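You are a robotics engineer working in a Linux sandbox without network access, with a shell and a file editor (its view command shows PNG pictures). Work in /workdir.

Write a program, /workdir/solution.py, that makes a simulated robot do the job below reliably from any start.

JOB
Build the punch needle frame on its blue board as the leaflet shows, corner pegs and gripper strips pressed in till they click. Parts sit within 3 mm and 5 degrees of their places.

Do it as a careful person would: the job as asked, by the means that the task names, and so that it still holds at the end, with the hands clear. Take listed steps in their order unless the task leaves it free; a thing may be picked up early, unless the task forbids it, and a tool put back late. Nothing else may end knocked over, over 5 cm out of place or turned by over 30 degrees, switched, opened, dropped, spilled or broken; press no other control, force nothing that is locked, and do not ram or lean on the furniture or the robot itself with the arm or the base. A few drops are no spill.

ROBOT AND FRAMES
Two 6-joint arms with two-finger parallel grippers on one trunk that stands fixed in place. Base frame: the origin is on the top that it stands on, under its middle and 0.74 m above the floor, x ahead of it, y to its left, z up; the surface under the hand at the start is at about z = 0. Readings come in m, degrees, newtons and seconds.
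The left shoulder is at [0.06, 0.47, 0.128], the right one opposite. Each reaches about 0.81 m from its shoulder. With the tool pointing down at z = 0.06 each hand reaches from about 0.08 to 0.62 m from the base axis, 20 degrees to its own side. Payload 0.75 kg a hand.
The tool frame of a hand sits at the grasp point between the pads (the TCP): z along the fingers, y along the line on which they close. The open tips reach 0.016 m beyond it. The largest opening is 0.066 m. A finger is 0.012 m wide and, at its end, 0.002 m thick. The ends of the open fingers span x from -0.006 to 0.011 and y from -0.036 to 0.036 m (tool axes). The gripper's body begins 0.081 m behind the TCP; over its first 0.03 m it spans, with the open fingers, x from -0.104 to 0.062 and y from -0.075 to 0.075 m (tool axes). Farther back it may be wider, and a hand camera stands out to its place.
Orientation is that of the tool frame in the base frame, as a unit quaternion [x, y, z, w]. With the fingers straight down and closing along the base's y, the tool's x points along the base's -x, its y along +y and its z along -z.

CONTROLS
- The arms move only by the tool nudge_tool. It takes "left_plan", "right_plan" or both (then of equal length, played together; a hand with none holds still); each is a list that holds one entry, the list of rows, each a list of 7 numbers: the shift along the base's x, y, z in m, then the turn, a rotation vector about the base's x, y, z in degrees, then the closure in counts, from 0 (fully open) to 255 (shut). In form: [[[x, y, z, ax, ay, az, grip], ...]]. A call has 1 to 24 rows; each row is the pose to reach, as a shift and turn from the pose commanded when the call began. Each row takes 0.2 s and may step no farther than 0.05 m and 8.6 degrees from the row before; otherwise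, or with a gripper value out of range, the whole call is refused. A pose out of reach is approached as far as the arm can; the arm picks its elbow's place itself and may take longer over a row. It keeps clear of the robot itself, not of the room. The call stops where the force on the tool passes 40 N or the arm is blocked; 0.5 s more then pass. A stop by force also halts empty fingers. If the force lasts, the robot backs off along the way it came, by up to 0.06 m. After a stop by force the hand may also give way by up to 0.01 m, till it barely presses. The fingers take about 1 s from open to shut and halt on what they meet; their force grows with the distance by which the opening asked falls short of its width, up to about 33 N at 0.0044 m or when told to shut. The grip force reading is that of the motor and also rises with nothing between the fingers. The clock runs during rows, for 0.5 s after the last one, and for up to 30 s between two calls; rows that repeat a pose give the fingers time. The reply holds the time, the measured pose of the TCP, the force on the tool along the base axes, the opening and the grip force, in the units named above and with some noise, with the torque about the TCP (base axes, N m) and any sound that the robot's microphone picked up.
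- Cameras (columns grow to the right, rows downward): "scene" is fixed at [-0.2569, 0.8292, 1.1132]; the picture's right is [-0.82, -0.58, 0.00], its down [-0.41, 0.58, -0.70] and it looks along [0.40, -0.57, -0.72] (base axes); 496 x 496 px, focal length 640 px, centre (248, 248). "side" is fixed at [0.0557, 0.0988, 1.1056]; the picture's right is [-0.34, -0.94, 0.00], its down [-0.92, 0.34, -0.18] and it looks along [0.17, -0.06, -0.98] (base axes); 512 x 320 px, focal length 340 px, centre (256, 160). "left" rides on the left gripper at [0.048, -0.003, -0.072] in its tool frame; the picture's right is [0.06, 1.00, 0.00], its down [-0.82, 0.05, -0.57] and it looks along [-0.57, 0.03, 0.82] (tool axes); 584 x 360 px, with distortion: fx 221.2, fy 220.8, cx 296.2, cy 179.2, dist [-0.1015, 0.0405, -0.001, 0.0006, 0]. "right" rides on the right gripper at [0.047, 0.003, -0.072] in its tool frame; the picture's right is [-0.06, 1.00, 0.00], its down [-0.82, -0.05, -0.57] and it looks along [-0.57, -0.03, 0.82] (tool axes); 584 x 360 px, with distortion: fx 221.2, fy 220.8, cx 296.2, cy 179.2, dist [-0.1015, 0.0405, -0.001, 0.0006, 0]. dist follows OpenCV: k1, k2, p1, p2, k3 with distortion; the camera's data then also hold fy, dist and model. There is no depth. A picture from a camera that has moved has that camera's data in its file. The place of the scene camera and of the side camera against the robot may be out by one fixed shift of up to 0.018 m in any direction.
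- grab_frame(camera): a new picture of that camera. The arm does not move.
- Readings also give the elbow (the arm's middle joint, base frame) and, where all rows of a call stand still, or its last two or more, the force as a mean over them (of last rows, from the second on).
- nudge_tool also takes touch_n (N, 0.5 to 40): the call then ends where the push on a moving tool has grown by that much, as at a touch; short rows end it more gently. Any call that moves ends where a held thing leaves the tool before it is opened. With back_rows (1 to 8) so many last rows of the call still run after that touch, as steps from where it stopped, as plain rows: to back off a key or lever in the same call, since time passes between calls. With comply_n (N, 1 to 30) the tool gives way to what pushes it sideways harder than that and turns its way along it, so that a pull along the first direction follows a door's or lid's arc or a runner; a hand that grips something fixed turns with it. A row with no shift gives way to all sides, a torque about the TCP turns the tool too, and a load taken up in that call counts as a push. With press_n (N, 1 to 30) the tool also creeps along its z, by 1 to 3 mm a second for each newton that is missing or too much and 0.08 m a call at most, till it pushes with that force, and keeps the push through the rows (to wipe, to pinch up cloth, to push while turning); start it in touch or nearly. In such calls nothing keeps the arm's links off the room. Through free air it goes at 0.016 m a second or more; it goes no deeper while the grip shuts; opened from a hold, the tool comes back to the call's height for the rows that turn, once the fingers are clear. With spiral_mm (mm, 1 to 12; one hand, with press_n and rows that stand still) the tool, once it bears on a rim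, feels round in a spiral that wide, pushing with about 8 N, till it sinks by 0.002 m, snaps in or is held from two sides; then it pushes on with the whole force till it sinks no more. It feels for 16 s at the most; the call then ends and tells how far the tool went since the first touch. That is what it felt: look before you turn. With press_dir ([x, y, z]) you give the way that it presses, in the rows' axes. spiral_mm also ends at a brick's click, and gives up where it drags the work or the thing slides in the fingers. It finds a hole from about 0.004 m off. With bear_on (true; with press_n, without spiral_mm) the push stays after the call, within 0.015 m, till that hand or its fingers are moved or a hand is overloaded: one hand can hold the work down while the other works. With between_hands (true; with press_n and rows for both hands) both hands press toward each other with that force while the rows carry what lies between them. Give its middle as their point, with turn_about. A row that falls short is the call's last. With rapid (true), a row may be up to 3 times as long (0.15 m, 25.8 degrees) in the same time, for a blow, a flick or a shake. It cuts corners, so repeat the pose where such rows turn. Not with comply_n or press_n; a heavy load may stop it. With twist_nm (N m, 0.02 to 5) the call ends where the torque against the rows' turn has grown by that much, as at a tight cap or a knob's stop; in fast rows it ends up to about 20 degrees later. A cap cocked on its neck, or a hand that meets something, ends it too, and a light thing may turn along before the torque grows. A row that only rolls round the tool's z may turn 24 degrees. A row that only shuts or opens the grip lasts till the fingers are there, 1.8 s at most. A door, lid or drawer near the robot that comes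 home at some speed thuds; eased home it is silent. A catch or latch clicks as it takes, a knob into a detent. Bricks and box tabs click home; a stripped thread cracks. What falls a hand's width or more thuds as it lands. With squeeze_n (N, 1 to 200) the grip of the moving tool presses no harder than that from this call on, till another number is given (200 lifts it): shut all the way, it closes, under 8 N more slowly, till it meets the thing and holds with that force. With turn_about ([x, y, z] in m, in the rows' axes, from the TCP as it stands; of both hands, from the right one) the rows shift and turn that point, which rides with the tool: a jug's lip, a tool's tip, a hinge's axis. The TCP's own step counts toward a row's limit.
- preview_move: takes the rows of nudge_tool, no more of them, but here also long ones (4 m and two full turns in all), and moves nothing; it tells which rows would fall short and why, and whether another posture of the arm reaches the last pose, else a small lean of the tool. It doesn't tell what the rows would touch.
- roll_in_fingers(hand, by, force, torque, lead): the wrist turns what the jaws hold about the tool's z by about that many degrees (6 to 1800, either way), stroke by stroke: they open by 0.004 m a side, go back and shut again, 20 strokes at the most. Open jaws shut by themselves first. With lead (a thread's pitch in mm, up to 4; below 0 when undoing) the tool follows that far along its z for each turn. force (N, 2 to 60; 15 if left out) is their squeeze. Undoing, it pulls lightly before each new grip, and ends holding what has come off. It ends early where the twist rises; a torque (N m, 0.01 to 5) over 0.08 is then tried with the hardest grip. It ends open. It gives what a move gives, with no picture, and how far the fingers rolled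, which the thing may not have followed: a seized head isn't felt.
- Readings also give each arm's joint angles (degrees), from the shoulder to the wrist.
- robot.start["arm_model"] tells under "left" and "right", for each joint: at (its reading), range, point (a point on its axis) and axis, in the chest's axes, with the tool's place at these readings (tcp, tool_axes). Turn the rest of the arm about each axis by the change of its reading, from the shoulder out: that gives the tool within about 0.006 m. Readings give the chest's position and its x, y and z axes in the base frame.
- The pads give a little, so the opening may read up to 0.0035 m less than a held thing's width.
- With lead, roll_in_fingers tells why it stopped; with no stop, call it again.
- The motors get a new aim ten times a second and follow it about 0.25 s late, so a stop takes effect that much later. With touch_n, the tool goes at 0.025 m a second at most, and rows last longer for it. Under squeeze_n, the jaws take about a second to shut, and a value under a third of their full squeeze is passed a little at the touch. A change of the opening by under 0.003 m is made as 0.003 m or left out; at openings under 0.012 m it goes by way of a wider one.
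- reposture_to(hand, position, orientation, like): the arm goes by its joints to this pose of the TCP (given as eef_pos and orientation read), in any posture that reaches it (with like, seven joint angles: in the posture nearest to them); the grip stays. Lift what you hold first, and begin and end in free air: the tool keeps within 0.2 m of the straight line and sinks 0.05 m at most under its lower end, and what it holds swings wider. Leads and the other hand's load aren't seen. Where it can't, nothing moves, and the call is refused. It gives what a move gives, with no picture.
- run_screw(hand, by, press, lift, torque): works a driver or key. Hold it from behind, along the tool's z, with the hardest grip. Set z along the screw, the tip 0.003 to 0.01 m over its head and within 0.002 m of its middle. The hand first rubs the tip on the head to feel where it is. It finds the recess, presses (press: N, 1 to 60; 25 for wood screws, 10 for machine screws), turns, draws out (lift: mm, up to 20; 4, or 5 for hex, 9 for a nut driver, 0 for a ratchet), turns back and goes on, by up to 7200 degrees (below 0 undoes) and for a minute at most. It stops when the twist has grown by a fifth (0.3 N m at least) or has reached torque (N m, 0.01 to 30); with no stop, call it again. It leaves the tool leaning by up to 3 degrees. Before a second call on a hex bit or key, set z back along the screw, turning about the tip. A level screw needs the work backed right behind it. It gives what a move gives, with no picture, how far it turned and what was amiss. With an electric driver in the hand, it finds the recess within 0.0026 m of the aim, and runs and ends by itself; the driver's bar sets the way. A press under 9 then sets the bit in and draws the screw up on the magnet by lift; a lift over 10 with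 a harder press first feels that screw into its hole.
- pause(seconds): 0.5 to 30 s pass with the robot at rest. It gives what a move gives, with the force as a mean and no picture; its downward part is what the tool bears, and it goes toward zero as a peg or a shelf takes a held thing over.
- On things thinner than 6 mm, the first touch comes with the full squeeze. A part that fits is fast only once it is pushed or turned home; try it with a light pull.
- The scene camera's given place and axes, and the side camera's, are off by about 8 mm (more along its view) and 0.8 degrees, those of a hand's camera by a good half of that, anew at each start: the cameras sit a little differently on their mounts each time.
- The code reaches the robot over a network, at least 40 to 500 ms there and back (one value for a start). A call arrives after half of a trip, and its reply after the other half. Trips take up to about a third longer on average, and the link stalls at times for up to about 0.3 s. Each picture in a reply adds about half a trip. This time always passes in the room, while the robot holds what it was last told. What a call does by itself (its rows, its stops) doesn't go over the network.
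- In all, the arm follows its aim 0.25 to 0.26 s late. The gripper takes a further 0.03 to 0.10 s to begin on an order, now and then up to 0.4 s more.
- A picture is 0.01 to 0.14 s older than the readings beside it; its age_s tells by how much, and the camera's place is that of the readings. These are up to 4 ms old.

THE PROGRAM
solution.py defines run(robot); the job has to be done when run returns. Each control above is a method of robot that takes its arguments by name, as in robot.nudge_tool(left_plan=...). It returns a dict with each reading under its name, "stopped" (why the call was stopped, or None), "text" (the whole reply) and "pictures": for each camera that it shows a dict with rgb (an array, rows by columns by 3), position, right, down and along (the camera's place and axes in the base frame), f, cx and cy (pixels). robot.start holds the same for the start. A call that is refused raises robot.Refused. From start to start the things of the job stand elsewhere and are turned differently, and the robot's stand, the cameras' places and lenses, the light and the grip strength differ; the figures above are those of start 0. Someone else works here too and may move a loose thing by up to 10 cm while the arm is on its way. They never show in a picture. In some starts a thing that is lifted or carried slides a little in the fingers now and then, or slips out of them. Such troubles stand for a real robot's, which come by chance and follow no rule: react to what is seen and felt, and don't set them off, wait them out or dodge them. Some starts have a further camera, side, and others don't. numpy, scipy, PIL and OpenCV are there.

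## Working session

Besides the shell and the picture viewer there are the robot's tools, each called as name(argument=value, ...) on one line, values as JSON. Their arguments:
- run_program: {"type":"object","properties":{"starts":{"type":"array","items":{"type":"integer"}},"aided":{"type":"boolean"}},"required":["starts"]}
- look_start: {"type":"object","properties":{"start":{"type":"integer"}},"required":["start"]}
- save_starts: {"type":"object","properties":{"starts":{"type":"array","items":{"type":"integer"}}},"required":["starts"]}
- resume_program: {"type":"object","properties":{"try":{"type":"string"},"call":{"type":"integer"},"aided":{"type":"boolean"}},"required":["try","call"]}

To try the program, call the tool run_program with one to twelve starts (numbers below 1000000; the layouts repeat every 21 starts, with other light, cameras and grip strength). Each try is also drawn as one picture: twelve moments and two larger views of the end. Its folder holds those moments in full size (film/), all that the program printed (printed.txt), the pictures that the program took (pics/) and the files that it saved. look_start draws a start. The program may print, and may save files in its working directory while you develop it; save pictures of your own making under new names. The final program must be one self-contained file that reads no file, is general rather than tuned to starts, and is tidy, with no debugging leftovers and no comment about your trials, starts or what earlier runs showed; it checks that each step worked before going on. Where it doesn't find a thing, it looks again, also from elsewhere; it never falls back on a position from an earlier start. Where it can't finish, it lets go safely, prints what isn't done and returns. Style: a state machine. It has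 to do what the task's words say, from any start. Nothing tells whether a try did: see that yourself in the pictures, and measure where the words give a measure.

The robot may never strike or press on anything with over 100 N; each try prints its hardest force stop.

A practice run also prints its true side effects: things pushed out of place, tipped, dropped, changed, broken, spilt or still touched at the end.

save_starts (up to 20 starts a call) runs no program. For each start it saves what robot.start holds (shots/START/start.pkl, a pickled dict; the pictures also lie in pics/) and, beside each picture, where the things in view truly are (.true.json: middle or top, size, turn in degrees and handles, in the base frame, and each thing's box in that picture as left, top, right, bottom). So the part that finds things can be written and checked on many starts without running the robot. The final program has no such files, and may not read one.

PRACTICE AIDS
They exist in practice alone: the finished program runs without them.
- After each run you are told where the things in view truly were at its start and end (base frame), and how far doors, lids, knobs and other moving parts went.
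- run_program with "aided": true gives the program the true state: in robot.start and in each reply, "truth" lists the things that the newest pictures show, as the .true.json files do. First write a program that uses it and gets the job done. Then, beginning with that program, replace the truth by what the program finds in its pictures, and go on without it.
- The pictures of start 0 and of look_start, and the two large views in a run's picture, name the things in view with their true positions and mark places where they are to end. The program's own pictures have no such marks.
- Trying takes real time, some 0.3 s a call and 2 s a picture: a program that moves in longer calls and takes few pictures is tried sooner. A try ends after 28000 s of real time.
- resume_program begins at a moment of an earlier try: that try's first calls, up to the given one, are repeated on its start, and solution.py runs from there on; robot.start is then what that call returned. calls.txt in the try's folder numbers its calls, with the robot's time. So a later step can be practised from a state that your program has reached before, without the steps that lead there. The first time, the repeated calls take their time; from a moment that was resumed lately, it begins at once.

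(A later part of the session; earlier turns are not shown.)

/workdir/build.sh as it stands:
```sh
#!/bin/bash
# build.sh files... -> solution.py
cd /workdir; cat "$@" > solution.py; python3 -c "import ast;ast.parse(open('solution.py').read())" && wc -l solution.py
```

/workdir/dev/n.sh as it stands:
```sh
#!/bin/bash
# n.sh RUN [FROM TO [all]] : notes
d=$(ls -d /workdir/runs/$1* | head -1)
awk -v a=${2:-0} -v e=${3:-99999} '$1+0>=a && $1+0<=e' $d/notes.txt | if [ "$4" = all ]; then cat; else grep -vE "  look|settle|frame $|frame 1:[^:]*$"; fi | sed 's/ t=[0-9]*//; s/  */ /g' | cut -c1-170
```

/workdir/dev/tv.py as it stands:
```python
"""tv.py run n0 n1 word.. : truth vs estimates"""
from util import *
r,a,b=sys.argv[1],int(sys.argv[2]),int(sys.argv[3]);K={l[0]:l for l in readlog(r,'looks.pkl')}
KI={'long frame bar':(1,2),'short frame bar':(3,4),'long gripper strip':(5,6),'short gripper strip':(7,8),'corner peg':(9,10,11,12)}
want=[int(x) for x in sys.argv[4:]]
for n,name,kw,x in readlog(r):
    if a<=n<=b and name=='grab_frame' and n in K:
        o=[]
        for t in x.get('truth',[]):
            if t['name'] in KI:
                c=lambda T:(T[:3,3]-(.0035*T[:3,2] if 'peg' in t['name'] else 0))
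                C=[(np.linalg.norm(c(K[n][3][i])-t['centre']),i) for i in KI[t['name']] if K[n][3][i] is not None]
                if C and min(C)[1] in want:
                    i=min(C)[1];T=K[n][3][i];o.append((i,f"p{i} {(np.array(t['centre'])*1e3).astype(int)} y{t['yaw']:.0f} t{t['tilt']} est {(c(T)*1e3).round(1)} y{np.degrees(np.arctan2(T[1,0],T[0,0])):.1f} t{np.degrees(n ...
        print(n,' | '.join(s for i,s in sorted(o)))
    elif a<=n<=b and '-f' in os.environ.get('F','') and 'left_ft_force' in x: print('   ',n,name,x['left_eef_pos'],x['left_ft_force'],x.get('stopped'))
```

View /workdir/v/a.png

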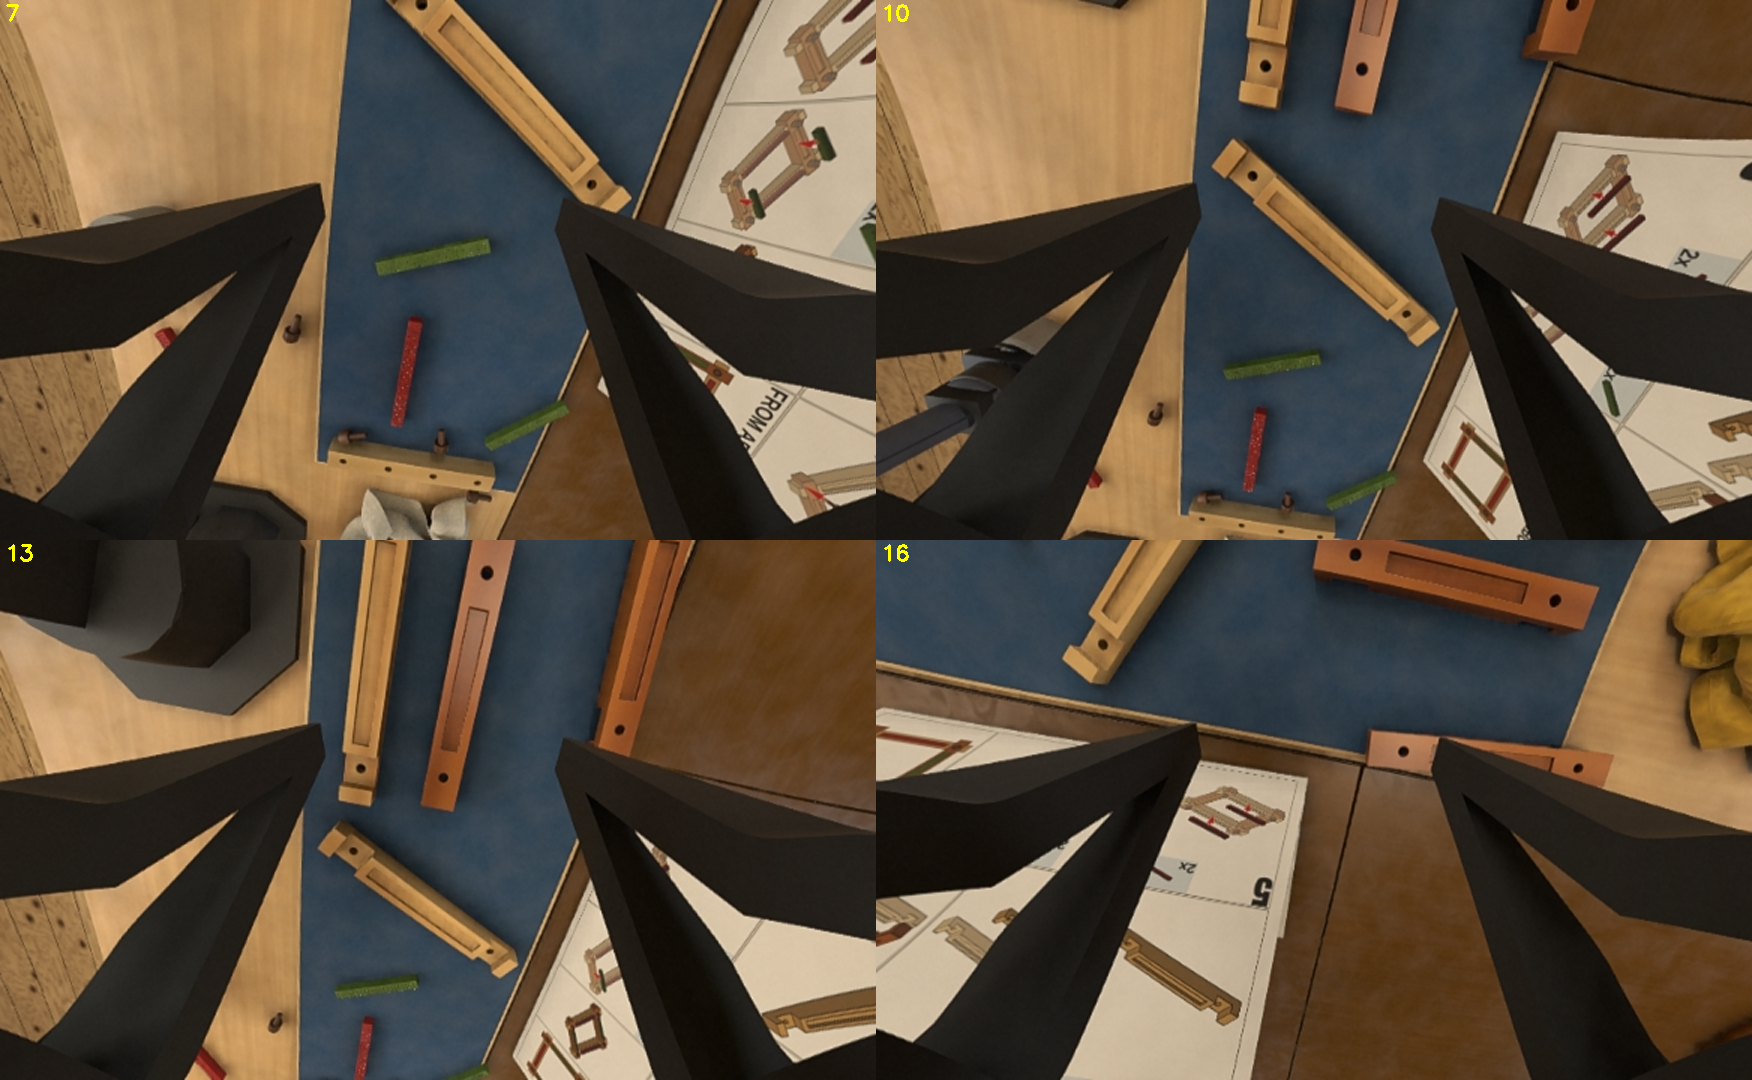

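```bash
cd /workdir; ./build.sh src/*.py dev/log.py dev/main.py
```

```text
2561 solution.py
```

run_program(starts=[127,130,131,132,142,129,133,135], aided=true)

```text
start 127: the program ran to its end; ended at 1844 s after 1274 calls; force stops 0; side effects: none; picture: runs/036_start127/film.png
truly, at the start (base frame, m): long frame bar middle [0.232, 0.395, 0.02], turned -90.0 degrees; short frame bar middle [0.313, 0.392, 0.02], turned 85.0 degrees; short frame bar middle [0.382, 0.385, 0.02], turned -90.0 degrees; long gripper strip middle [0.217, -0.14, 0.015], turned -90.0 degrees; long gripper strip middle [0.275, -0.14, 0.015], turned -90.0 degrees; short gripper strip middle [0.15, -0.02, 0.007], turned -100.0 degrees; short gripper strip middle [0.391, -0.14, 0.015], turned -90.0 degrees; corner peg middle [0.181, -0.136, 0.017], turned 127.0 degrees; corner peg middle [0.165, -0.181, 0.011], turned 143.0 degrees; corner peg middle [0.45, -0.25, 0.017], turned 87.0 degrees; corner peg middle [0.416, -0.308, 0.017], turned 69.0 degrees; long frame bar middle [0.327, 0.031, 0.02], turned 178.0 degrees; frame kit board middle [0.317, 0.105, 0.016], turned -90.0 degrees; frame leaflet middle [0.61, 0.107, 0.133], turned -98.0 degrees; cream napkin middle [0.327, -0.442, 0.022], its own corners [[0.408, -0.372, 0.001], [0.369, -0.493, 0.001], [0.342, -0.557, 0.001], [0.297, -0.387, 0.045]], 24% lying open
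truly, at the end (base frame, m): long frame bar middle [0.215, 0.134, 0.02], turned -90.0 degrees; short frame bar middle [0.294, 0.236, 0.02], turned -179.0 degrees; short frame bar middle [0.295, 0.036, 0.02], turned 1.0 degrees; long gripper strip middle [0.375, 0.138, 0.035], turned -90.0 degrees; long gripper strip middle [0.215, 0.134, 0.035], turned -90.0 degrees; short gripper strip middle [0.294, 0.236, 0.035], turned -179.0 degrees; short gripper strip middle [0.295, 0.036, 0.035], turned -179.0 degrees; corner peg middle [0.374, 0.238, 0.029], turned 59.0 degrees; corner peg middle [0.214, 0.234, 0.029], turned 156.0 degrees; corner peg middle [0.375, 0.038, 0.029], turned -31.0 degrees; long frame bar middle [0.375, 0.138, 0.02], turned 90.0 degrees; cream napkin middle [0.327, -0.442, 0.022], its own corners [[0.408, -0.372, 0.001], [0.369, -0.493, 0.001], [0.342, -0.557, 0.001], [0.297, -0.387, 0.045]], 24% lying open; yellow t-shirt middle [0.286, 0.68, 0.032], its own corners (two of the hem, then the upper outer ends) [[0.29, 0.601, 0.001], [0.282, 0.673, 0.001], [0.384, 0.729, 0.001], [0.209, 0.625, 0.001]], the middle of its top edge [0.308, 0.764, 0.005], 20% lying open; frame kit board middle [0.318, 0.105, 0.016], turned -90.0 degrees
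The frame is built.

start 130: the program ran to its end; ended at 2126 s after 1555 calls; force stops 0; side effects: none; picture: runs/036_start130/film.png
truly, at the start (base frame, m): long frame bar middle [0.232, 0.445, 0.02], turned -90.0 degrees; short frame bar middle [0.307, 0.435, 0.02], turned -90.0 degrees; short frame bar middle [0.437, 0.507, 0.02], turned 96.0 degrees; long gripper strip middle [0.015, -0.168, 0.007], turned -64.0 degrees; long gripper strip middle [0.275, -0.09, 0.015], turned -90.0 degrees; short gripper strip middle [0.279, 0.057, 0.015], turned 24.0 degrees; short gripper strip middle [0.43, -0.136, 0.015], turned 47.0 degrees; corner peg middle [0.144, -0.058, 0.009], turned 164.0 degrees; corner peg middle [0.224, -0.198, 0.017], turned 23.0 degrees; corner peg middle [0.41, -0.29, 0.009], turned -94.0 degrees; corner peg middle [0.333, -0.179, 0.017], turned 100.0 degrees; long frame bar middle [0.319, 0.205, 0.02], turned 149.0 degrees; frame kit board middle [0.317, 0.155, 0.016], turned -90.0 degrees; frame leaflet middle [0.593, 0.143, 0.133], turned -89.0 degrees; cream napkin middle [0.327, -0.392, 0.022], its own corners [[0.408, -0.322, 0.001], [0.369, -0.443, 0.001], [0.342, -0.507, 0.001], [0.296, -0.337, 0.046]], 24% lying open
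truly, at the end (base frame, m): long frame bar middle [0.222, 0.175, 0.02], turned -87.0 degrees; short frame bar middle [0.307, 0.079, 0.02], turned 3.0 degrees; short frame bar middle [0.297, 0.278, 0.02], turned -177.0 degrees; long gripper strip middle [0.382, 0.182, 0.035], turned -87.0 degrees; long gripper strip middle [0.222, 0.175, 0.035], turned -87.0 degrees; short gripper strip middle [0.297, 0.278, 0.035], turned 3.0 degrees; short gripper strip middle [0.307, 0.079, 0.035], turned 3.0 degrees; corner peg middle [0.227, 0.075, 0.029], turned 35.0 degrees; corner peg middle [0.217, 0.275, 0.029], turned 73.0 degrees; corner peg middle [0.377, 0.282, 0.029], turned -27.0 degrees; corner peg middle [0.387, 0.083, 0.029], turned -55.0 degrees; long frame bar middle [0.382, 0.182, 0.02], turned 93.0 degrees; cream napkin middle [0.327, -0.392, 0.022], its own corners [[0.408, -0.322, 0.001], [0.369, -0.443, 0.001], [0.342, -0.507, 0.001], [0.296, -0.337, 0.046]], 24% lying open; frame kit board middle [0.317, 0.155, 0.016], turned -90.0 degrees; yellow t-shirt middle [0.286, 0.73, 0.032], its own corners (two of the hem, then the upper outer ends) [[0.29, 0.651, 0.001], [0.282, 0.723, 0.001], [0.384, 0.779, 0.001], [0.209, 0.675, 0.001]], the middle of its top edge [0.308, 0.814, 0.005], 20% lying open; frame leaflet middle [0.593, 0.143, 0.133], turned -89.0 degrees
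The frame is built.

start 131: the program ran to its end; ended at 2966 s after 1881 calls; force stops 0; side effects: none; picture: runs/036_start131/film.png
truly, at the start (base frame, m): long frame bar middle [0.125, 0.29, 0.018], turned -1.0 degrees; short frame bar middle [0.307, 0.335, 0.02], turned -90.0 degrees; short frame bar middle [0.382, 0.335, 0.02], turned -90.0 degrees; long gripper strip middle [0.165, -0.277, 0.014], turned -175.0 degrees; long gripper strip middle [0.275, -0.19, 0.015], turned -90.0 degrees; short gripper strip middle [0.281, -0.032, 0.015], turned -163.0 degrees; short gripper strip middle [0.434, -0.283, 0.015], turned 159.0 degrees; corner peg middle [0.154, -0.328, 0.009], turned -67.0 degrees; corner peg middle [0.213, -0.207, 0.017], turned 149.0 degrees; corner peg middle [0.332, -0.282, 0.017], turned -165.0 degrees; corner peg middle [0.38, -0.235, 0.017], turned -118.0 degrees; long frame bar middle [0.308, 0.125, 0.02], turned -165.0 degrees; frame kit board middle [0.317, 0.055, 0.016], turned -90.0 degrees; frame leaflet middle [0.605, 0.019, 0.133], turned -84.0 degrees; cream napkin middle [0.327, -0.492, 0.022], its own corners [[0.408, -0.422, 0.001], [0.369, -0.543, 0.001], [0.342, -0.607, 0.001], [0.297, -0.437, 0.045]], 24% lying open
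truly, at the end (base frame, m): long frame bar middle [0.229, 0.213, 0.02], turned 83.0 degrees; short frame bar middle [0.321, 0.304, 0.02], turned -6.0 degrees; short frame bar middle [0.297, 0.105, 0.02], turned -6.0 degrees; long gripper strip middle [0.229, 0.213, 0.035], turned 83.0 degrees; long gripper strip middle [0.388, 0.196, 0.035], turned 83.0 degrees; short gripper strip middle [0.297, 0.105, 0.035], turned -6.0 degrees; short gripper strip middle [0.321, 0.304, 0.035], turned 174.0 degrees; corner peg middle [0.4, 0.295, 0.029], turned 20.0 degrees; corner peg middle [0.241, 0.313, 0.029], turned 81.0 degrees; corner peg middle [0.377, 0.096, 0.029], turned -65.0 degrees; corner peg middle [0.218, 0.114, 0.029], turned -153.0 degrees; long frame bar middle [0.388, 0.196, 0.02], turned -97.0 degrees; cream napkin middle [0.327, -0.492, 0.022], its own corners [[0.408, -0.422, 0.001], [0.369, -0.543, 0.001], [0.342, -0.607, 0.001], [0.297, -0.437, 0.045]], 24% lying open; yellow t-shirt middle [0.286, 0.63, 0.032], its own corners (two of the hem, then the upper outer ends) [[0.29, 0.551, 0.001], [0.282, 0.623, 0.001], [0.384, 0.679, 0.001], [0.209, 0.575, 0.001]], the middle of its top edge [0.308, 0.714, 0.005], 20% lying open; frame kit board middle [0.317, 0.055, 0.016], turned -90.0 degrees
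The frame is built.

start 132: the program ran to its end; ended at 2131 s after 1508 calls; force stops 2, the hardest at 41 N; side effects: none; picture: runs/036_start132/film.png
truly, at the start (base frame, m): long frame bar middle [0.232, 0.395, 0.02], turned -90.0 degrees; short frame bar middle [0.307, 0.385, 0.02], turned -90.0 degrees; short frame bar middle [0.413, 0.461, 0.02], turned -54.0 degrees; long gripper strip middle [0.187, -0.167, 0.015], turned 71.0 degrees; long gripper strip middle [0.275, -0.14, 0.015], turned -90.0 degrees; short gripper strip middle [0.333, -0.14, 0.015], turned -90.0 degrees; short gripper strip middle [0.473, -0.276, 0.007], turned -88.0 degrees; corner peg middle [0.124, -0.202, 0.009], turned 117.0 degrees; corner peg middle [0.144, -0.326, 0.009], turned -105.0 degrees; corner peg middle [0.423, -0.175, 0.017], turned 179.0 degrees; corner peg middle [0.313, -0.224, 0.017], turned 102.0 degrees; long frame bar middle [0.311, 0.103, 0.02], turned 148.0 degrees; frame kit board middle [0.317, 0.105, 0.016], turned -90.0 degrees; frame leaflet middle [0.613, 0.112, 0.133], turned -95.0 degrees; cream napkin middle [0.327, -0.442, 0.022], its own corners [[0.408, -0.372, 0.001], [0.369, -0.493, 0.001], [0.342, -0.557, 0.001], [0.297, -0.387, 0.045]], 24% lying open
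truly, at the end (base frame, m): long frame bar middle [0.215, 0.142, 0.02], turned -89.0 degrees; short frame bar middle [0.294, 0.243, 0.02], turned 1.0 degrees; short frame bar middle [0.297, 0.043, 0.02], turned 1.0 degrees; long gripper strip middle [0.215, 0.142, 0.035], turned -89.0 degrees; long gripper strip middle [0.375, 0.144, 0.035], turned 91.0 degrees; short gripper strip middle [0.297, 0.043, 0.035], turned -179.0 degrees; short gripper strip middle [0.294, 0.243, 0.035], turned -179.0 degrees; corner peg middle [0.214, 0.242, 0.029], turned 170.0 degrees; corner peg middle [0.377, 0.044, 0.029], turned -31.0 degrees; corner peg middle [0.374, 0.244, 0.029], turned 58.0 degrees; corner peg middle [0.217, 0.042, 0.029], turned -149.0 degrees; long frame bar middle [0.375, 0.144, 0.02], turned 91.0 degrees; cream napkin middle [0.327, -0.442, 0.022], its own corners [[0.408, -0.372, 0.001], [0.369, -0.493, 0.001], [0.342, -0.557, 0.001], [0.297, -0.387, 0.045]], 24% lying open; yellow t-shirt middle [0.286, 0.68, 0.032], its own corners (two of the hem, then the upper outer ends) [[0.29, 0.601, 0.001], [0.282, 0.673, 0.001], [0.384, 0.729, 0.001], [0.209, 0.625, 0.001]], the middle of its top edge [0.308, 0.764, 0.005], 20% lying open; frame kit board middle [0.317, 0.105, 0.016], turned -90.0 degrees
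The frame is built.

start 142: the program ran to its end; ended at 1258 s after 694 calls; force stops 0; side effects: none; picture: runs/036_start142/film.png
truly, at the start (base frame, m): long frame bar middle [0.128, 0.179, 0.017], turned 127.0 degrees; short frame bar middle [0.307, 0.185, 0.02], turned -90.0 degrees; short frame bar middle [0.393, 0.228, 0.02], turned 76.0 degrees; long gripper strip middle [0.231, -0.359, 0.015], turned -84.0 degrees; long gripper strip middle [0.275, -0.34, 0.015], turned -90.0 degrees; short gripper strip middle [0.255, -0.186, 0.015], turned -140.0 degrees; short gripper strip middle [0.436, -0.542, 0.007], turned -2.0 degrees; corner peg middle [0.207, -0.505, 0.017], turned 152.0 degrees; corner peg middle [0.153, -0.34, 0.009], turned -126.0 degrees; corner peg middle [0.291, -0.528, 0.012], turned -84.0 degrees; corner peg middle [0.439, -0.375, 0.017], turned -138.0 degrees; long frame bar middle [0.375, -0.06, 0.02], turned -88.0 degrees; yellow t-shirt middle [0.286, 0.48, 0.032], its own corners (two of the hem, then the upper outer ends) [[0.29, 0.401, 0.001], [0.282, 0.473, 0.001], [0.384, 0.529, 0.001], [0.209, 0.425, 0.001]], the middle of its top edge [0.308, 0.564, 0.005], 20% lying open; cream napkin middle [0.327, -0.642, 0.022], its own corners [[0.408, -0.572, 0.001], [0.369, -0.693, 0.001], [0.342, -0.757, 0.001], [0.296, -0.587, 0.046]], 24% lying open; frame kit board middle [0.317, -0.095, 0.016], turned -90.0 degrees; frame leaflet middle [0.6, -0.138, 0.133], turned -92.0 degrees
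truly, at the end (base frame, m): long frame bar middle [0.216, 0.172, 0.02], turned 90.0 degrees; short frame bar middle [0.295, 0.272, 0.02], turned 0.0 degrees; short frame bar middle [0.297, 0.072, 0.02], turned -180.0 degrees; long gripper strip middle [0.231, -0.359, 0.015], turned -84.0 degrees; long gripper strip middle [0.275, -0.34, 0.015], turned -90.0 degrees; short gripper strip middle [0.255, -0.186, 0.015], turned -140.0 degrees; short gripper strip middle [0.436, -0.542, 0.007], turned -2.0 degrees; corner peg middle [0.375, 0.273, 0.029], turned 3.0 degrees; corner peg middle [0.217, 0.072, 0.029], turned -119.0 degrees; corner peg middle [0.377, 0.073, 0.029], turned -57.0 degrees; long frame bar middle [0.376, 0.173, 0.02], turned -90.0 degrees; yellow t-shirt middle [0.286, 0.48, 0.032], its own corners (two of the hem, then the upper outer ends) [[0.29, 0.401, 0.001], [0.282, 0.473, 0.001], [0.384, 0.529, 0.001], [0.209, 0.425, 0.001]], the middle of its top edge [0.308, 0.564, 0.005], 20% lying open; cream napkin middle [0.327, -0.642, 0.022], its own corners [[0.408, -0.572, 0.001], [0.369, -0.693, 0.001], [0.342, -0.757, 0.001], [0.296, -0.587, 0.046]], 24% lying open; frame kit board middle [0.317, -0.095, 0.016], turned -90.0 degrees; frame leaflet middle [0.6, -0.138, 0.133], turned -92.0 degrees
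Not done: peg, long strip, long strip, short strip, short strip.

start 129: the program ran to its end; ended at 1640 s after 1064 calls; force stops 0; side effects: none; picture: runs/036_start129/film.png
truly, at the start (base frame, m): long frame bar middle [0.217, 0.239, 0.02], turned -91.0 degrees; short frame bar middle [0.307, 0.285, 0.02], turned -90.0 degrees; short frame bar middle [0.38, 0.312, 0.02], turned -78.0 degrees; long gripper strip middle [0.171, -0.265, 0.015], turned -10.0 degrees; long gripper strip middle [0.275, -0.24, 0.015], turned -90.0 degrees; short gripper strip middle [0.325, -0.3, 0.015], turned 96.0 degrees; short gripper strip middle [0.372, -0.24, 0.015], turned -89.0 degrees; corner peg middle [0.248, -0.345, 0.017], turned 143.0 degrees; corner peg middle [0.181, -0.343, 0.017], turned 93.0 degrees; corner peg middle [0.37, -0.34, 0.017], turned 142.0 degrees; corner peg middle [0.413, -0.333, 0.017], turned 71.0 degrees; long frame bar middle [0.361, 0.038, 0.02], turned -115.0 degrees; frame kit board middle [0.317, 0.005, 0.016], turned -90.0 degrees; frame leaflet middle [0.603, -0.047, 0.133], turned -95.0 degrees; cream napkin middle [0.327, -0.542, 0.022], its own corners [[0.408, -0.472, 0.001], [0.369, -0.593, 0.001], [0.342, -0.657, 0.001], [0.297, -0.487, 0.045]], 24% lying open
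truly, at the end (base frame, m): long frame bar middle [0.216, 0.184, 0.02], turned -91.0 degrees; short frame bar middle [0.297, 0.282, 0.02], turned -1.0 degrees; short frame bar middle [0.295, 0.082, 0.02], turned -1.0 degrees; long gripper strip middle [0.216, 0.184, 0.035], turned 89.0 degrees; long gripper strip middle [0.376, 0.18, 0.035], turned 89.0 degrees; short gripper strip middle [0.295, 0.082, 0.035], turned -1.0 degrees; short gripper strip middle [0.297, 0.282, 0.035], turned 179.0 degrees; corner peg middle [0.377, 0.28, 0.03], turned 59.0 degrees; corner peg middle [0.217, 0.284, 0.029], turned -29.0 degrees; corner peg middle [0.215, 0.084, 0.029], turned -146.0 degrees; corner peg middle [0.375, 0.08, 0.029], turned -30.0 degrees; long frame bar middle [0.376, 0.18, 0.02], turned -91.0 degrees; cream napkin middle [0.327, -0.542, 0.022], its own corners [[0.408, -0.472, 0.001], [0.369, -0.593, 0.001], [0.342, -0.657, 0.001], [0.297, -0.487, 0.045]], 24% lying open; yellow t-shirt middle [0.286, 0.58, 0.032], its own corners (two of the hem, then the upper outer ends) [[0.29, 0.501, 0.001], [0.282, 0.573, 0.001], [0.384, 0.629, 0.001], [0.209, 0.525, 0.001]], the middle of its top edge [0.308, 0.664, 0.005], 20% lying open; frame kit board middle [0.317, 0.005, 0.016], turned -90.0 degrees
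The frame is built.

start 133: the program ran to its end; ended at 1679 s after 1128 calls; force stops 0; side effects: none; picture: runs/036_start133/film.png
truly, at the start (base frame, m): long frame bar middle [0.214, 0.342, 0.02], turned 89.0 degrees; short frame bar middle [0.307, 0.385, 0.02], turned -90.0 degrees; short frame bar middle [0.407, 0.427, 0.02], turned 111.0 degrees; long gripper strip middle [0.236, -0.13, 0.015], turned -60.0 degrees; long gripper strip middle [0.051, -0.272, 0.007], turned -113.0 degrees; short gripper strip middle [0.321, -0.128, 0.015], turned -103.0 degrees; short gripper strip middle [0.403, -0.117, 0.015], turned 113.0 degrees; corner peg middle [0.192, -0.246, 0.017], turned -117.0 degrees; corner peg middle [0.235, -0.313, 0.017], turned -33.0 degrees; corner peg middle [0.392, -0.246, 0.017], turned 61.0 degrees; corner peg middle [0.435, -0.329, 0.011], turned -135.0 degrees; long frame bar middle [0.312, 0.098, 0.02], turned 32.0 degrees; frame kit board middle [0.317, 0.105, 0.016], turned -90.0 degrees; frame leaflet middle [0.596, 0.08, 0.133], turned -90.0 degrees; cream napkin middle [0.327, -0.442, 0.022], its own corners [[0.408, -0.372, 0.001], [0.369, -0.493, 0.001], [0.342, -0.557, 0.001], [0.297, -0.387, 0.045]], 24% lying open
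truly, at the end (base frame, m): long frame bar middle [0.223, 0.136, 0.02], turned -90.0 degrees; short frame bar middle [0.304, 0.236, 0.02], turned 0.0 degrees; short frame bar middle [0.302, 0.036, 0.02], turned -180.0 degrees; long gripper strip middle [0.383, 0.136, 0.035], turned -90.0 degrees; long gripper strip middle [0.223, 0.136, 0.035], turned 90.0 degrees; short gripper strip middle [0.304, 0.236, 0.035], turned 0.0 degrees; short gripper strip middle [0.302, 0.036, 0.035], turned 0.0 degrees; corner peg middle [0.223, 0.236, 0.029], turned 162.0 degrees; corner peg middle [0.222, 0.036, 0.029], turned -117.0 degrees; corner peg middle [0.383, 0.236, 0.029], turned 60.0 degrees; corner peg middle [0.382, 0.036, 0.029], turned -26.0 degrees; long frame bar middle [0.383, 0.136, 0.02], turned 90.0 degrees; cream napkin middle [0.327, -0.442, 0.022], its own corners [[0.408, -0.372, 0.001], [0.369, -0.493, 0.001], [0.342, -0.557, 0.001], [0.297, -0.387, 0.045]], 24% lying open; yellow t-shirt middle [0.286, 0.68, 0.032], its own corners (two of the hem, then the upper outer ends) [[0.29, 0.601, 0.001], [0.282, 0.673, 0.001], [0.384, 0.729, 0.001], [0.209, 0.625, 0.001]], the middle of its top edge [0.308, 0.764, 0.005], 20% lying open; frame kit board middle [0.319, 0.108, 0.016], turned -90.0 degrees
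The frame is built.

start 135: the program ran to its end; ended at 1657 s after 1006 calls; force stops 0; side effects: none; picture: runs/036_start135/film.png
truly, at the start (base frame, m): long frame bar middle [0.195, 0.379, 0.02], turned -100.0 degrees; short frame bar middle [0.307, 0.385, 0.02], turned -90.0 degrees; short frame bar middle [0.382, 0.385, 0.02], turned -90.0 degrees; long gripper strip middle [0.177, -0.134, 0.015], turned -141.0 degrees; long gripper strip middle [0.275, -0.14, 0.015], turned -90.0 degrees; short gripper strip middle [0.096, 0.024, 0.007], turned 117.0 degrees; short gripper strip middle [0.416, -0.123, 0.015], turned -51.0 degrees; corner peg middle [0.215, -0.225, 0.017], turned 97.0 degrees; corner peg middle [0.146, -0.29, 0.009], turned -49.0 degrees; corner peg middle [0.317, -0.225, 0.017], turned -120.0 degrees; corner peg middle [0.435, -0.257, 0.017], turned -135.0 degrees; long frame bar middle [0.401, 0.094, 0.02], turned 100.0 degrees; frame kit board middle [0.317, 0.105, 0.016], turned -90.0 degrees; frame leaflet middle [0.611, 0.11, 0.133], turned -97.0 degrees; cream napkin middle [0.327, -0.442, 0.022], its own corners [[0.408, -0.372, 0.001], [0.369, -0.493, 0.001], [0.342, -0.557, 0.001], [0.297, -0.387, 0.045]], 24% lying open
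truly, at the end (base frame, m): long frame bar middle [0.375, 0.132, 0.02], turned -90.0 degrees; short frame bar middle [0.296, 0.031, 0.02], turned 1.0 degrees; short frame bar middle [0.295, 0.231, 0.02], turned 1.0 degrees; long gripper strip middle [0.216, 0.13, 0.035], turned 91.0 degrees; long gripper strip middle [0.375, 0.132, 0.035], turned -89.0 degrees; short gripper strip middle [0.295, 0.231, 0.035], turned -179.0 degrees; short gripper strip middle [0.296, 0.031, 0.035], turned -179.0 degrees; corner peg middle [0.217, 0.03, 0.029], turned -146.0 degrees; corner peg middle [0.376, 0.032, 0.029], turned -3.0 degrees; corner peg middle [0.215, 0.23, 0.029], turned 161.0 degrees; corner peg middle [0.375, 0.232, 0.029], turned 42.0 degrees; long frame bar middle [0.216, 0.13, 0.02], turned -89.0 degrees; cream napkin middle [0.327, -0.442, 0.022], its own corners [[0.408, -0.372, 0.001], [0.369, -0.493, 0.001], [0.342, -0.557, 0.001], [0.297, -0.387, 0.045]], 24% lying open; yellow t-shirt middle [0.286, 0.68, 0.032], its own corners (two of the hem, then the upper outer ends) [[0.29, 0.601, 0.001], [0.282, 0.673, 0.001], [0.384, 0.729, 0.001], [0.209, 0.625, 0.001]], the middle of its top edge [0.308, 0.764, 0.005], 20% lying open; frame kit board middle [0.317, 0.105, 0.016], turned -90.0 degrees
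The frame is built.
```

```bash
cd /workdir; cp -r src /tmp/src_bak7; python3 dev/s.py 036
```

```text
036_start127 L1 |50:2L F |106:1L F |150:3L F vv nudges2 |219:4L F vv nudges3 |285:12R H F v + |356:9R H F v + |426:10R H F 
     <482 the peg is not where it was> F v + |511:11R S |540:11R H F v + |616:6L F v - |668:6L F vvv X |741:6L F v - presss9 + |812:5R F v - checkp5 checkp5 lost[5] searchp5 lost[5] searchp5 |901:5L F v - |944:5L F v - |997:5L F v - presss8 + checkp7 |1092:7R H F v - presss10 + |1191:8R F v - presss11 + I END 1274 cpu70
036_start129 L3 |50:2L F |101:3L S |128:1L F |186:3L F vv nudges3 |248:4L F vv nudges2 |307:9R H F v + |379:10R H F v + |461:12R H F v + |541:11R 
     <548 the peg is not where it was> checkp11 |561:11R S |593:11R H F vv + |700:5R F v - presss8 + |767:6R S |792:6L F v - presss9 + |873:7R S |899:7L F v - presss10 + |971:8R F v - presss11 + I END 1064 cpu52
036_start130 L4 |50:2L F |106:8L 
     <110 the short strip is not where it was> checkp8 |119:8L S |145:1L H 
     <174 the long bar is not where it was> H 
     <190 the long bar is not where it was> H H F adjusts1 |329:3L F 
     <359 the frame is not where it was> F 
     <373 the frame is not where it was> F vv checkp1 |414:3L S |443:1L H H F checkp2 |558:2L F |613:3L F vv nudges2 |681:4L F vv nudges3 |746:9R H F v + |822:11R H F v + |904:12R H F vv + |1002:10R H F v - presss4 + |1108:5L F v - |1165:5L F vvv X presss8 + |1271:6R S |1305:6L F v - presss9 + |1391:8L F v - presss10 + |1460:7R F v - presss11 + I END 1555 cpu77
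036_start131 L5 |50:2L S |80:1L H H F |189:3L S |220:2L F |274:3L F vv nudges3 nudges3 nudges3 nudges3 |418:3L S adjusts1 |487:4L 
     <490 the short bar is not where it was> checkp4 |500:4L F vv |547:4L F 
     <573 the short bar is not where it was> F vv |609:4L F vv |654:4L F vv |702:4L checkp1 S |737:1L H H F |849:4L F vv nudges2 |915:3L F vv nudges3 |989:9R H F v + |1061:12R H F v + |1134:11R H F vv + |1223:10R H F v + |1305:5R F v - presss8 + |1378:6L F 
     <1405 the frame is not where it was> checkp1 checkp2 checkp10 checkp5 F v - |1476:6L F v - |1528:6L F vvv X |1594:6L F vvv X presss9 + |1687:8L F v - presss11 + |1764:7R S |1792:7L F v - presss10 + I END 1881 cpu84
036_start132 L6 |50:2L F |108:1L F |149:3L F 
     <180 the frame is not where it was> F 
     <194 the frame is not where it was> checkp2 S |219:2L F |275:3L F vv nudges3 |342:4L F vv nudges2 |410:9R H F v + |495:10R H F v + |573:11R H F v + |649:12R H F v + |736:5R F v - presss8 + |812:6L F v - presss9 + |897:8R F vv - presss11 + |980:7R H H 
     <1035 the short strip is not where it was> H 
     <1049 the short strip is not where it was> H 
     <1067 the short strip is not where it was> H S |1116:7L F v - |1176:7L F vv - presss10 !41 - presss10 !40 - |1298:7L F vvv X |1384:7L H S |1442:7L F v + I END 1508 cpu69
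036_start133 L7 |50:2L F |104:1L F |159:3L F vv nudges3 |234:4L F vv nudges2 |305:10R H F v + |379:9R H F vvv + |491:11R H F v + |564:12R H F v + |660:6L S |691:6L F v - presss9 + |766:5R F vvv X |847:5L F v - presss8 + |921:7R F v - presss11 + |1000:8L S |1027:8L F vv - presss10 + I END 1128 cpu47
036_start135 L9 |50:2L F |104:1L F |159:3L 
     <163 the short bar is not where it was> checkp3 |172:3L F vv nudges2 |241:4L F vv nudges3 |308:11R H F v + |375:9R H F v + |448:10R H F vvv - presss4 + |575:12R H F v + |659:5R F vv - presss8 + |743:6L F v - presss9 + |829:7R F vv - presss11 + |919:8L F v - presss10 + I END 1006 cpu50
036_start142 L16 |49:1L F |97:3L S |120:2L F |176:4L F vv nudges2 |237:3L F vv nudges3 |303:10R H F v + |377:12R H F v + |443:9R H F vv + 
     <525 no way to bring a peg to its place was found> checkp11 
     <538 no way to bring a peg to its place was found> checkp11 lost[11] searchp11 lost[11] searchp11 lost[11] searchp11 lost[11] searchp11 
     <574 no way to bring a peg to its place was found> checkp11 
     <586 no way to bring a peg to its place was found> checkp11 
     <596 no way to bring a peg to its place was found> checkp11 
     <608 no way to bring a peg to its place was found> checkp11 
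     <620 no way to bring a peg to its place was found> checkp11 
     <632 no way to bring a peg to its place was found> checkp11 
     <644 no way to bring a peg to its place was found> checkp11 
     <656 no way to bring a peg to its place was found> checkp11 
     <668 no way to bring a peg to its place was found> checkp11 
     <680 no way to bring a peg to its place was found> checkp11 
     <692 no way to bring a peg to its place was found> END 694 cpu76
```

```bash
cd /workdir/dev; export OMP_NUM_THREADS=1; ./n.sh 036_start127 630 812 all | grep -v settle; python3 tv.py 036_start127 630 812 6 2 1| cut -c1-250
```

```text
633 take w12.2 [-0.4 0. 0.1 0. 0.1 0. ] (12)
636 look l 0:1.00 4:0.91 8:0.96 9:1.00 5:1.00 6h:1.00 1:1.00
636 frame 1:[1.3 0.2 0.3]
636 FIT s9 p6 [left c0.9 o32 g[-0.2 -0.1 1. ] at[0.38 0.14 0.04]]
639 look l 6h:0.94 0:1.00 2:1.00 1:0.92 3:1.00
642 look l 6h:0.98 0:1.00 4:1.00 2:1.00 1:0.39 3:0.85 12:0.88
645 look l 6h:0.96 0:1.00 2:1.00 3:0.86
648 look l 6h:1.00 0:1.00 2:1.00 12:1.00
655 lower [[0.9, -0.4, -3.0], [0.8, -0.4, -4.2]] F[-4. 4. 4.] (2)
657 look l 6h:0.86 0:1.00 2:0.99 12:0.97
657 insert True (12)
660 push False -0.3/15/2 -0.2/16/0 0.3/3/2 drift [ 0.2 -0.5]
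665 look l 0:1.00 2:0.99 1:0.90 3:0.96 12:0.90 6:0.93
665 GAUGE s9
668 look l 0:1.00 2:0.98 3:0.94 12:0.97 4:0.88 11:1.00 6:0.96
668 frame 1:[1.4 0.6 0.2]
668 PICK p6 [left c0.9 o32 g[0. 0. 0.8] at]
671 look l 0:1.00 2:1.00 3:0.98 12:1.00 6:0.93 1:0.94
675 look l 0:1.00 2:0.99 3:0.99 6:0.97 12:1.00
678 take w12.9 [-0.1 0. -1.2 0. 0. 0. ] (7)
681 look l 0:1.00 2:1.00 3:0.84 6h:1.00 1:0.88
681 frame 1:[1.3 0.5 0.2]
681 FIT s9 p6 [left c1.0 o32 g[-0.2 0.1 -0.5] at[0.38 0.14 0.04]]
685 look l 6h:1.00 0:0.99 8:1.00 2:1.00 4:1.00
688 look l 6h:1.00 0:1.00 8:1.00 2:1.00 11:1.00 3:0.97
691 look l 6h:0.99 0:1.00 8:0.96 2:1.00
694 look l 6h:0.89 0:1.00 8:0.93 2:1.00 11:0.95
702 lower [[0.1, 0.5, -2.0], [0.0, 0.4, -0.8]] F[-4. 4. 10.] (2)
704 look l 6h:0.87 0:1.00 8:0.96 2:1.00 11:1.00
707 look l 6h:0.99 0:1.00 8:1.00 2:1.00
710 look l 6h:0.90 0:1.00 8:0.98 2:1.00 11:0.95
720 lower [[-0.7, 0.7, -2.0], [-0.9, 0.7, -0.6]] F[-2. 2. 10.] (2)
722 look l 6h:0.92 0:1.00 8:0.94 2:1.00 11:1.00
725 look l 6h:1.00 0:1.00 8:0.98 2:1.00
728 look l 6h:0.94 0:1.00 8:0.96 2:1.00 11:0.72
731 lower [[1.7, -2.6, 0.9], [1.4, -2.6, 0.2]] F[-2. 2. 8.] (2)
733 look l 6h:0.99 0:1.00 8:0.96 2:1.00 11:1.00
733 insert False (42)
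738 look l 0:0.92 8:1.00 5:0.97 2:1.00 4:0.99 1:0.32 11:0.91 6:0.91
738 GAUGE s9
741 look l 0:1.00 4:0.89 11:1.00 2:0.99 3:0.90 12:0.90 6:0.88
741 frame 1:[1.1 0.5 0.1]
741 PICK p6 [left c1.1 o22 g[0. 0. 0.8] at]
744 look l 0:0.91 8:0.94 4:0.98 5:0.95 11:0.88 2:1.00 6:0.95 1:0.89
748 look l 0:1.00 4:1.00 8:0.94 11:1.00 2:1.00 6:1.00
751 take w12.9 [-1. 0. -0.7 0. 0.2 0. ] (7)
754 look l 0:0.94 8:0.98 2:1.00 6h:0.84
754 frame 1:[1.3 0.4 0.1]
754 FIT s9 p6 [left c1.3 o32 g[-1. 0.1 -0.7] at[0.38 0.14 0.04]]
758 look l 6h:0.98 0:1.00 2:1.00 3:0.94 1:0.93
761 look l 6h:0.99 0:1.00 4:0.97 2:1.00 1:1.00 3:0.89 12:0.91
764 look l 6h:0.96 0:1.00 2:1.00
767 look l 6h:0.96 0:1.00 2:1.00 3:0.86 12:0.88
779 lower [[-0.1, -0.5, -0.3], [0.4, -0.5, -1.5]] F[-3. 4. 5.] (2)
781 look l 6h:1.00 0:1.00 2:0.98 12:0.92
781 insert True (17)
784 push False -0.2/6/2 -0.5/14/1 0.2/1/2 drift [ 0.6 -0.2]
789 look l 0:1.00 2:1.00 1:0.88 3:0.99 12:1.00 6:0.96
789 GAUGE s9
792 look l 0:1.00 2:1.00 3:0.89 12:0.83 4:0.87 11:0.97 6:0.97
792 frame 1:[1.3 0.7 0.1] 9:[0.2 0.5 2.2]
792 PRESS s9
796 look l 2:0.96 4:0.94 11:0.95 3:0.83 6:1.00 12:0.94 9:0.92 1:0.21 10:1.00
801 look l 11:1.00 2:0.98 6:0.96 12:0.93
807 ! nudge_tool snap 
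808 push True -0.6/13/1 -0.2/16/1 0.0/19/0 -0.3/21/2 -0.8/23/2 0.1/3/0 drift [-0.4 0.5]
812 look l 2:0.96 1:0.60 6:1.00 4:0.98 3:0.88 9:0.88 11:0.95 12:0.93 10:1.00
812 frame 1:[1.4 0.7 0.1] 9:[0. 0.2 0.2]C
812 PICK p5 [right c3.7 o32 g[-12. 0. 0.8] at]
636 p1 [215 140  20] y-89 t0 est [218.9 141.1  20. ] y90.9 t0.2 | p2 [375 142  20] y91 t0 est [379.1 142.2  19.9] y90.8 t0.3 | p6 [ 217 -141   68] y-90 t0 est [ 221.7 -140.    66.2] y90.2 t0.3
639 p1 [215 140  20] y-89 t0 est [219.1 141.1  20. ] y90.8 t0.2 | p2 [375 142  20] y91 t0 est [379.3 142.2  19.9] y90.8 t0.3 | p6 [375 209  73] y-89 t1 est [378.9 209.2  71. ] y90.9 t0.5
642 p1 [215 140  20] y-89 t0 est [219.2 141.   20. ] y90.8 t0.2 | p2 [375 142  20] y91 t0 est [379.3 142.2  19.9] y90.7 t0.3 | p6 [374  94  70] y-89 t0 est [378.3  94.7  67.6] y90.8 t0.4
645 p1 [215 140  20] y-89 t0 est [219.2 141.   20. ] y90.8 t0.2 | p2 [375 142  20] y91 t0 est [379.3 142.2  19.9] y90.7 t0.3 | p6 [375 142  59] y-89 t0 est [379.4 142.8  56.9] y90.8 t0.4
648 p1 [215 140  20] y-89 t0 est [219.2 141.   20. ] y90.8 t0.2 | p2 [375 142  20] y91 t0 est [379.3 142.1  19.9] y90.7 t0.3 | p6 [375 142  45] y-89 t0 est [379.2 143.   42.7] y90.8 t0.4
657 p1 [215 140  20] y-89 t0 est [219.7 140.5  20. ] y90.6 t0.2 | p2 [375 141  20] y91 t1 est [379.8 141.1  19.9] y90.6 t0.3 | p6 [376 141  36] y-89 t1 est [380.1 141.6  34. ] y90.6 t0.9
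665 p1 [215 140  20] y-89 t0 est [219.4 139.8  20. ] y90.6 t0.2 | p2 [375 141  20] y91 t0 est [379.8 140.2  19.9] y90.6 t0.3 | p6 [376 141  36] y-89 t0 est [380.  136.3  36.8] y90.5 t0.3
668 p1 [215 140  20] y-89 t0 est [219.5 140.   20. ] y90.6 t0.2 | p2 [375 141  20] y91 t0 est [380.  140.4  19.9] y90.6 t0.3 | p6 [376 141  36] y-89 t0 est [379.4 138.8  36.3] y90.5 t0.7
671 p1 [215 140  20] y-89 t0 est [219.3 140.1  20. ] y90.6 t0.2 | p2 [375 141  20] y91 t0 est [379.9 140.4  19.9] y90.6 t0.3 | p6 [376 141  36] y-89 t0 est [379.6 138.6  36. ] y90.4 t0.2
675 p1 [215 140  20] y-89 t0 est [219.3 140.   20. ] y90.6 t0.2 | p2 [375 141  20] y91 t0 est [379.9 140.4  19.9] y90.6 t0.3 | p6 [376 141  36] y-89 t0 est [379.7 138.7  36.1] y90.4 t0.2
681 p1 [215 140  20] y-89 t0 est [219.2 140.1  20. ] y90.6 t0.2 | p2 [375 141  20] y90 t0 est [379.7 140.4  19.9] y90.5 t0.3 | p6 [375 140  68] y-90 t0 est [379.9 138.3  67.7] y90.3 t0.2
685 p1 [215 140  20] y-89 t0 est [219.1 140.1  20. ] y90.6 t0.2 | p2 [375 141  20] y90 t0 est [379.6 140.5  19.9] y90.5 t0.3 | p6 [375  68  68] y90 t1 est [380.   69.2  67.7] y-89.8 t0.5
688 p1 [215 140  20] y-89 t0 est [219.  140.2  20. ] y90.5 t0.2 | p2 [375 141  20] y90 t0 est [379.5 140.5  19.9] y90.5 t0.3 | p6 [374 189  68] y91 t1 est [378.6 190.1  67.8] y-89.5 t0.4
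691 p1 [215 140  20] y-89 t0 est [219.  140.2  20. ] y90.5 t0.2 | p2 [375 141  20] y90 t0 est [379.4 140.5  19.9] y90.5 t0.3 | p6 [374 142  60] y91 t1 est [378.  143.2  60.3] y-89.2 t0.4
694 p1 [215 140  20] y-89 t0 est [218.9 140.2  20. ] y90.5 t0.2 | p2 [375 141  20] y90 t0 est [379.4 140.6  19.9] y90.5 t0.3 | p6 [375 140  42] y90 t1 est [379.  140.6  42. ] y-90.1 t0.2
704 p1 [215 140  20] y-90 t0 est [219.  139.6  20. ] y90.4 t0.2 | p2 [375 139  20] y90 t0 est [379.4 139.5  19.9] y90.3 t0.3 | p6 [375 140  36] y91 t0 est [379.3 141.1  36.2] y-89.5 t0.6
707 p1 [215 140  20] y-90 t0 est [218.9 139.4  20. ] y90.4 t0.2 | p2 [375 140  20] y90 t0 est [379.3 139.4  19.9] y90.3 t0.3 | p6 [374 137  55] y90 t1 est [378.3 138.2  55. ] y-89.7 t0.3
710 p1 [215 140  20] y-90 t0 est [218.9 139.4  20. ] y90.4 t0.2 | p2 [375 140  20] y90 t0 est [379.2 139.4  19.9] y90.3 t0.3 | p6 [375 138  43] y90 t0 est [379.4 139.3  42.8] y-89.7 t0.5
722 p1 [214 140  20] y-90 t0 est [218.3 139.1  20. ] y90.3 t0.2 | p2 [374 139  20] y90 t0 est [378.6 138.9  19.9] y90.3 t0.3 | p6 [374 139  36] y90 t0 est [378.3 140.1  36.3] y-89.6 t0.7
725 p1 [214 140  20] y-90 t0 est [218.2 139.1  20. ] y90.3 t0.2 | p2 [374 139  20] y90 t0 est [378.5 139.   19.9] y90.3 t0.3 | p6 [374 138  54] y90 t1 est [378.  138.9  53.9] y-89.6 t0.3
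728 p1 [214 140  20] y-90 t0 est [218.2 139.1  20. ] y90.3 t0.2 | p2 [374 139  20] y90 t0 est [378.5 139.   19.9] y90.3 t0.3 | p6 [374 137  44] y90 t1 est [378.2 138.2  43.5] y-89.6 t0.3
733 p1 [214 140  20] y-90 t0 est [218.1 139.2  20. ] y90.3 t0.2 | p2 [374 139  20] y90 t0 est [378.4 139.1  19.9] y90.3 t0.3 | p6 [376 135  38] y91 t1 est [379.8 136.4  38.2] y-89.4 t0.3
738 p1 [214 140  20] y-90 t0 est [218.1 139.6  20. ] y90.3 t0.2 | p2 [374 139  20] y90 t0 est [378.4 139.4  19.9] y90.3 t0.3 | p6 [375 135  37] y91 t2 est [379.3 136.6  37.8] y-88.9 t1.5
741 p1 [214 140  20] y-90 t0 est [218.1 139.6  20. ] y90.2 t0.2 | p2 [374 139  20] y90 t0 est [378.5 139.1  19.9] y90.3 t0.3 | p6 [375 135  37] y91 t2 est [379.5 135.2  35.8] y-89.0 t2.7
744 p1 [214 140  20] y-90 t0 est [218.1 139.6  19.9] y90.3 t0.2 | p2 [374 139  20] y90 t0 est [378.5 139.2  19.9] y90.3 t0.3 | p6 [375 135  37] y91 t2 est [379.5 135.3  35.8] y-88.9 t2.7
748 p1 [214 140  20] y-90 t0 est [218.1 139.6  19.9] y90.3 t0.2 | p2 [374 139  20] y90 t0 est [378.4 139.1  19.9] y90.3 t0.3 | p6 [375 135  37] y91 t2 est [379.4 135.3  35.9] y-89.0 t2.7
754 p1 [214 140  20] y-90 t0 est [218.1 139.6  19.9] y90.3 t0.2 | p2 [374 139  20] y90 t0 est [378.4 139.1  19.9] y90.3 t0.3 | p6 [375 135  73] y91 t3 est [379.5 134.5  72.3] y-89.1 t2.6
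758 p1 [214 140  20] y-90 t0 est [218.  139.8  19.9] y90.3 t0.2 | p2 [374 139  20] y90 t0 est [378.4 139.1  19.9] y90.3 t0.3 | p6 [374 209  69] y-90 t1 est [378.3 208.8  68.7] y90.3 t0.6
761 p1 [214 140  20] y-90 t0 est [217.9 139.8  19.9] y90.3 t0.2 | p2 [374 139  20] y90 t0 est [378.4 139.2  19.9] y90.3 t0.3 | p6 [373  90  68] y-90 t1 est [377.1  89.3  68.1] y90.3 t0.3
764 p1 [214 140  20] y-90 t0 est [217.9 139.8  19.9] y90.3 t0.2 | p2 [374 139  20] y90 t0 est [378.4 139.2  19.9] y90.3 t0.3 | p6 [373 141  56] y-90 t1 est [377.5 140.5  55.7] y90.1 t0.7
767 p1 [214 140  20] y-90 t0 est [217.9 139.8  19.9] y90.3 t0.2 | p2 [374 139  20] y90 t0 est [378.4 139.2  19.9] y90.3 t0.3 | p6 [374 139  42] y-90 t1 est [378.1 139.1  41.2] y90.4 t0.3
781 p1 [214 140  20] y-90 t0 est [217.9 139.5  19.9] y90.3 t0.2 | p2 [374 139  20] y90 t0 est [378.4 138.9  19.9] y90.4 t0.3 | p6 [374 139  37] y-89 t1 est [378.4 138.4  36. ] y90.6 t0.7
789 p1 [214 140  20] y-90 t0 est [218.  139.6  19.9] y90.1 t0.2 | p2 [374 139  20] y90 t0 est [378.5 138.6  19.9] y90.2 t0.3 | p6 [374 139  36] y-89 t0 est [378.7 135.4  37.9] y90.2 t0.9
792 p1 [214 140  20] y-90 t0 est [218.2 139.6  19.9] y90.2 t0.2 | p2 [374 139  20] y90 t0 est [378.7 138.8  19.9] y90.3 t0.3 | p6 [374 139  36] y-89 t0 est [378.9 138.6  35.5] y90.3 t3.3
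796 p1 [214 140  20] y-90 t0 est [218.3 139.6  19.9] y90.2 t0.2 | p2 [374 139  20] y90 t0 est [378.7 138.8  19.9] y90.4 t0.3 | p6 [374 139  36] y-89 t0 est [379.  138.4  35.4] y90.4 t3.4
801 p1 [214 140  20] y-90 t0 est [218.2 139.6  19.9] y90.2 t0.2 | p2 [374 139  20] y90 t0 est [378.6 138.8  20. ] y90.4 t0.3 | p6 [374 139  36] y-89 t0 est [378.9 138.4  35.4] y90.5 t3.0
812 p1 [214 140  20] y-90 t0 est [218.6 139.6  19.9] y90.2 t0.2 | p2 [374 139  20] y90 t0 est [379.  138.8  19.9] y90.4 t0.3 | p6 [374 139  35] y-90 t0 est [379.1 138.8  33.9] y90.4 t0.5
```

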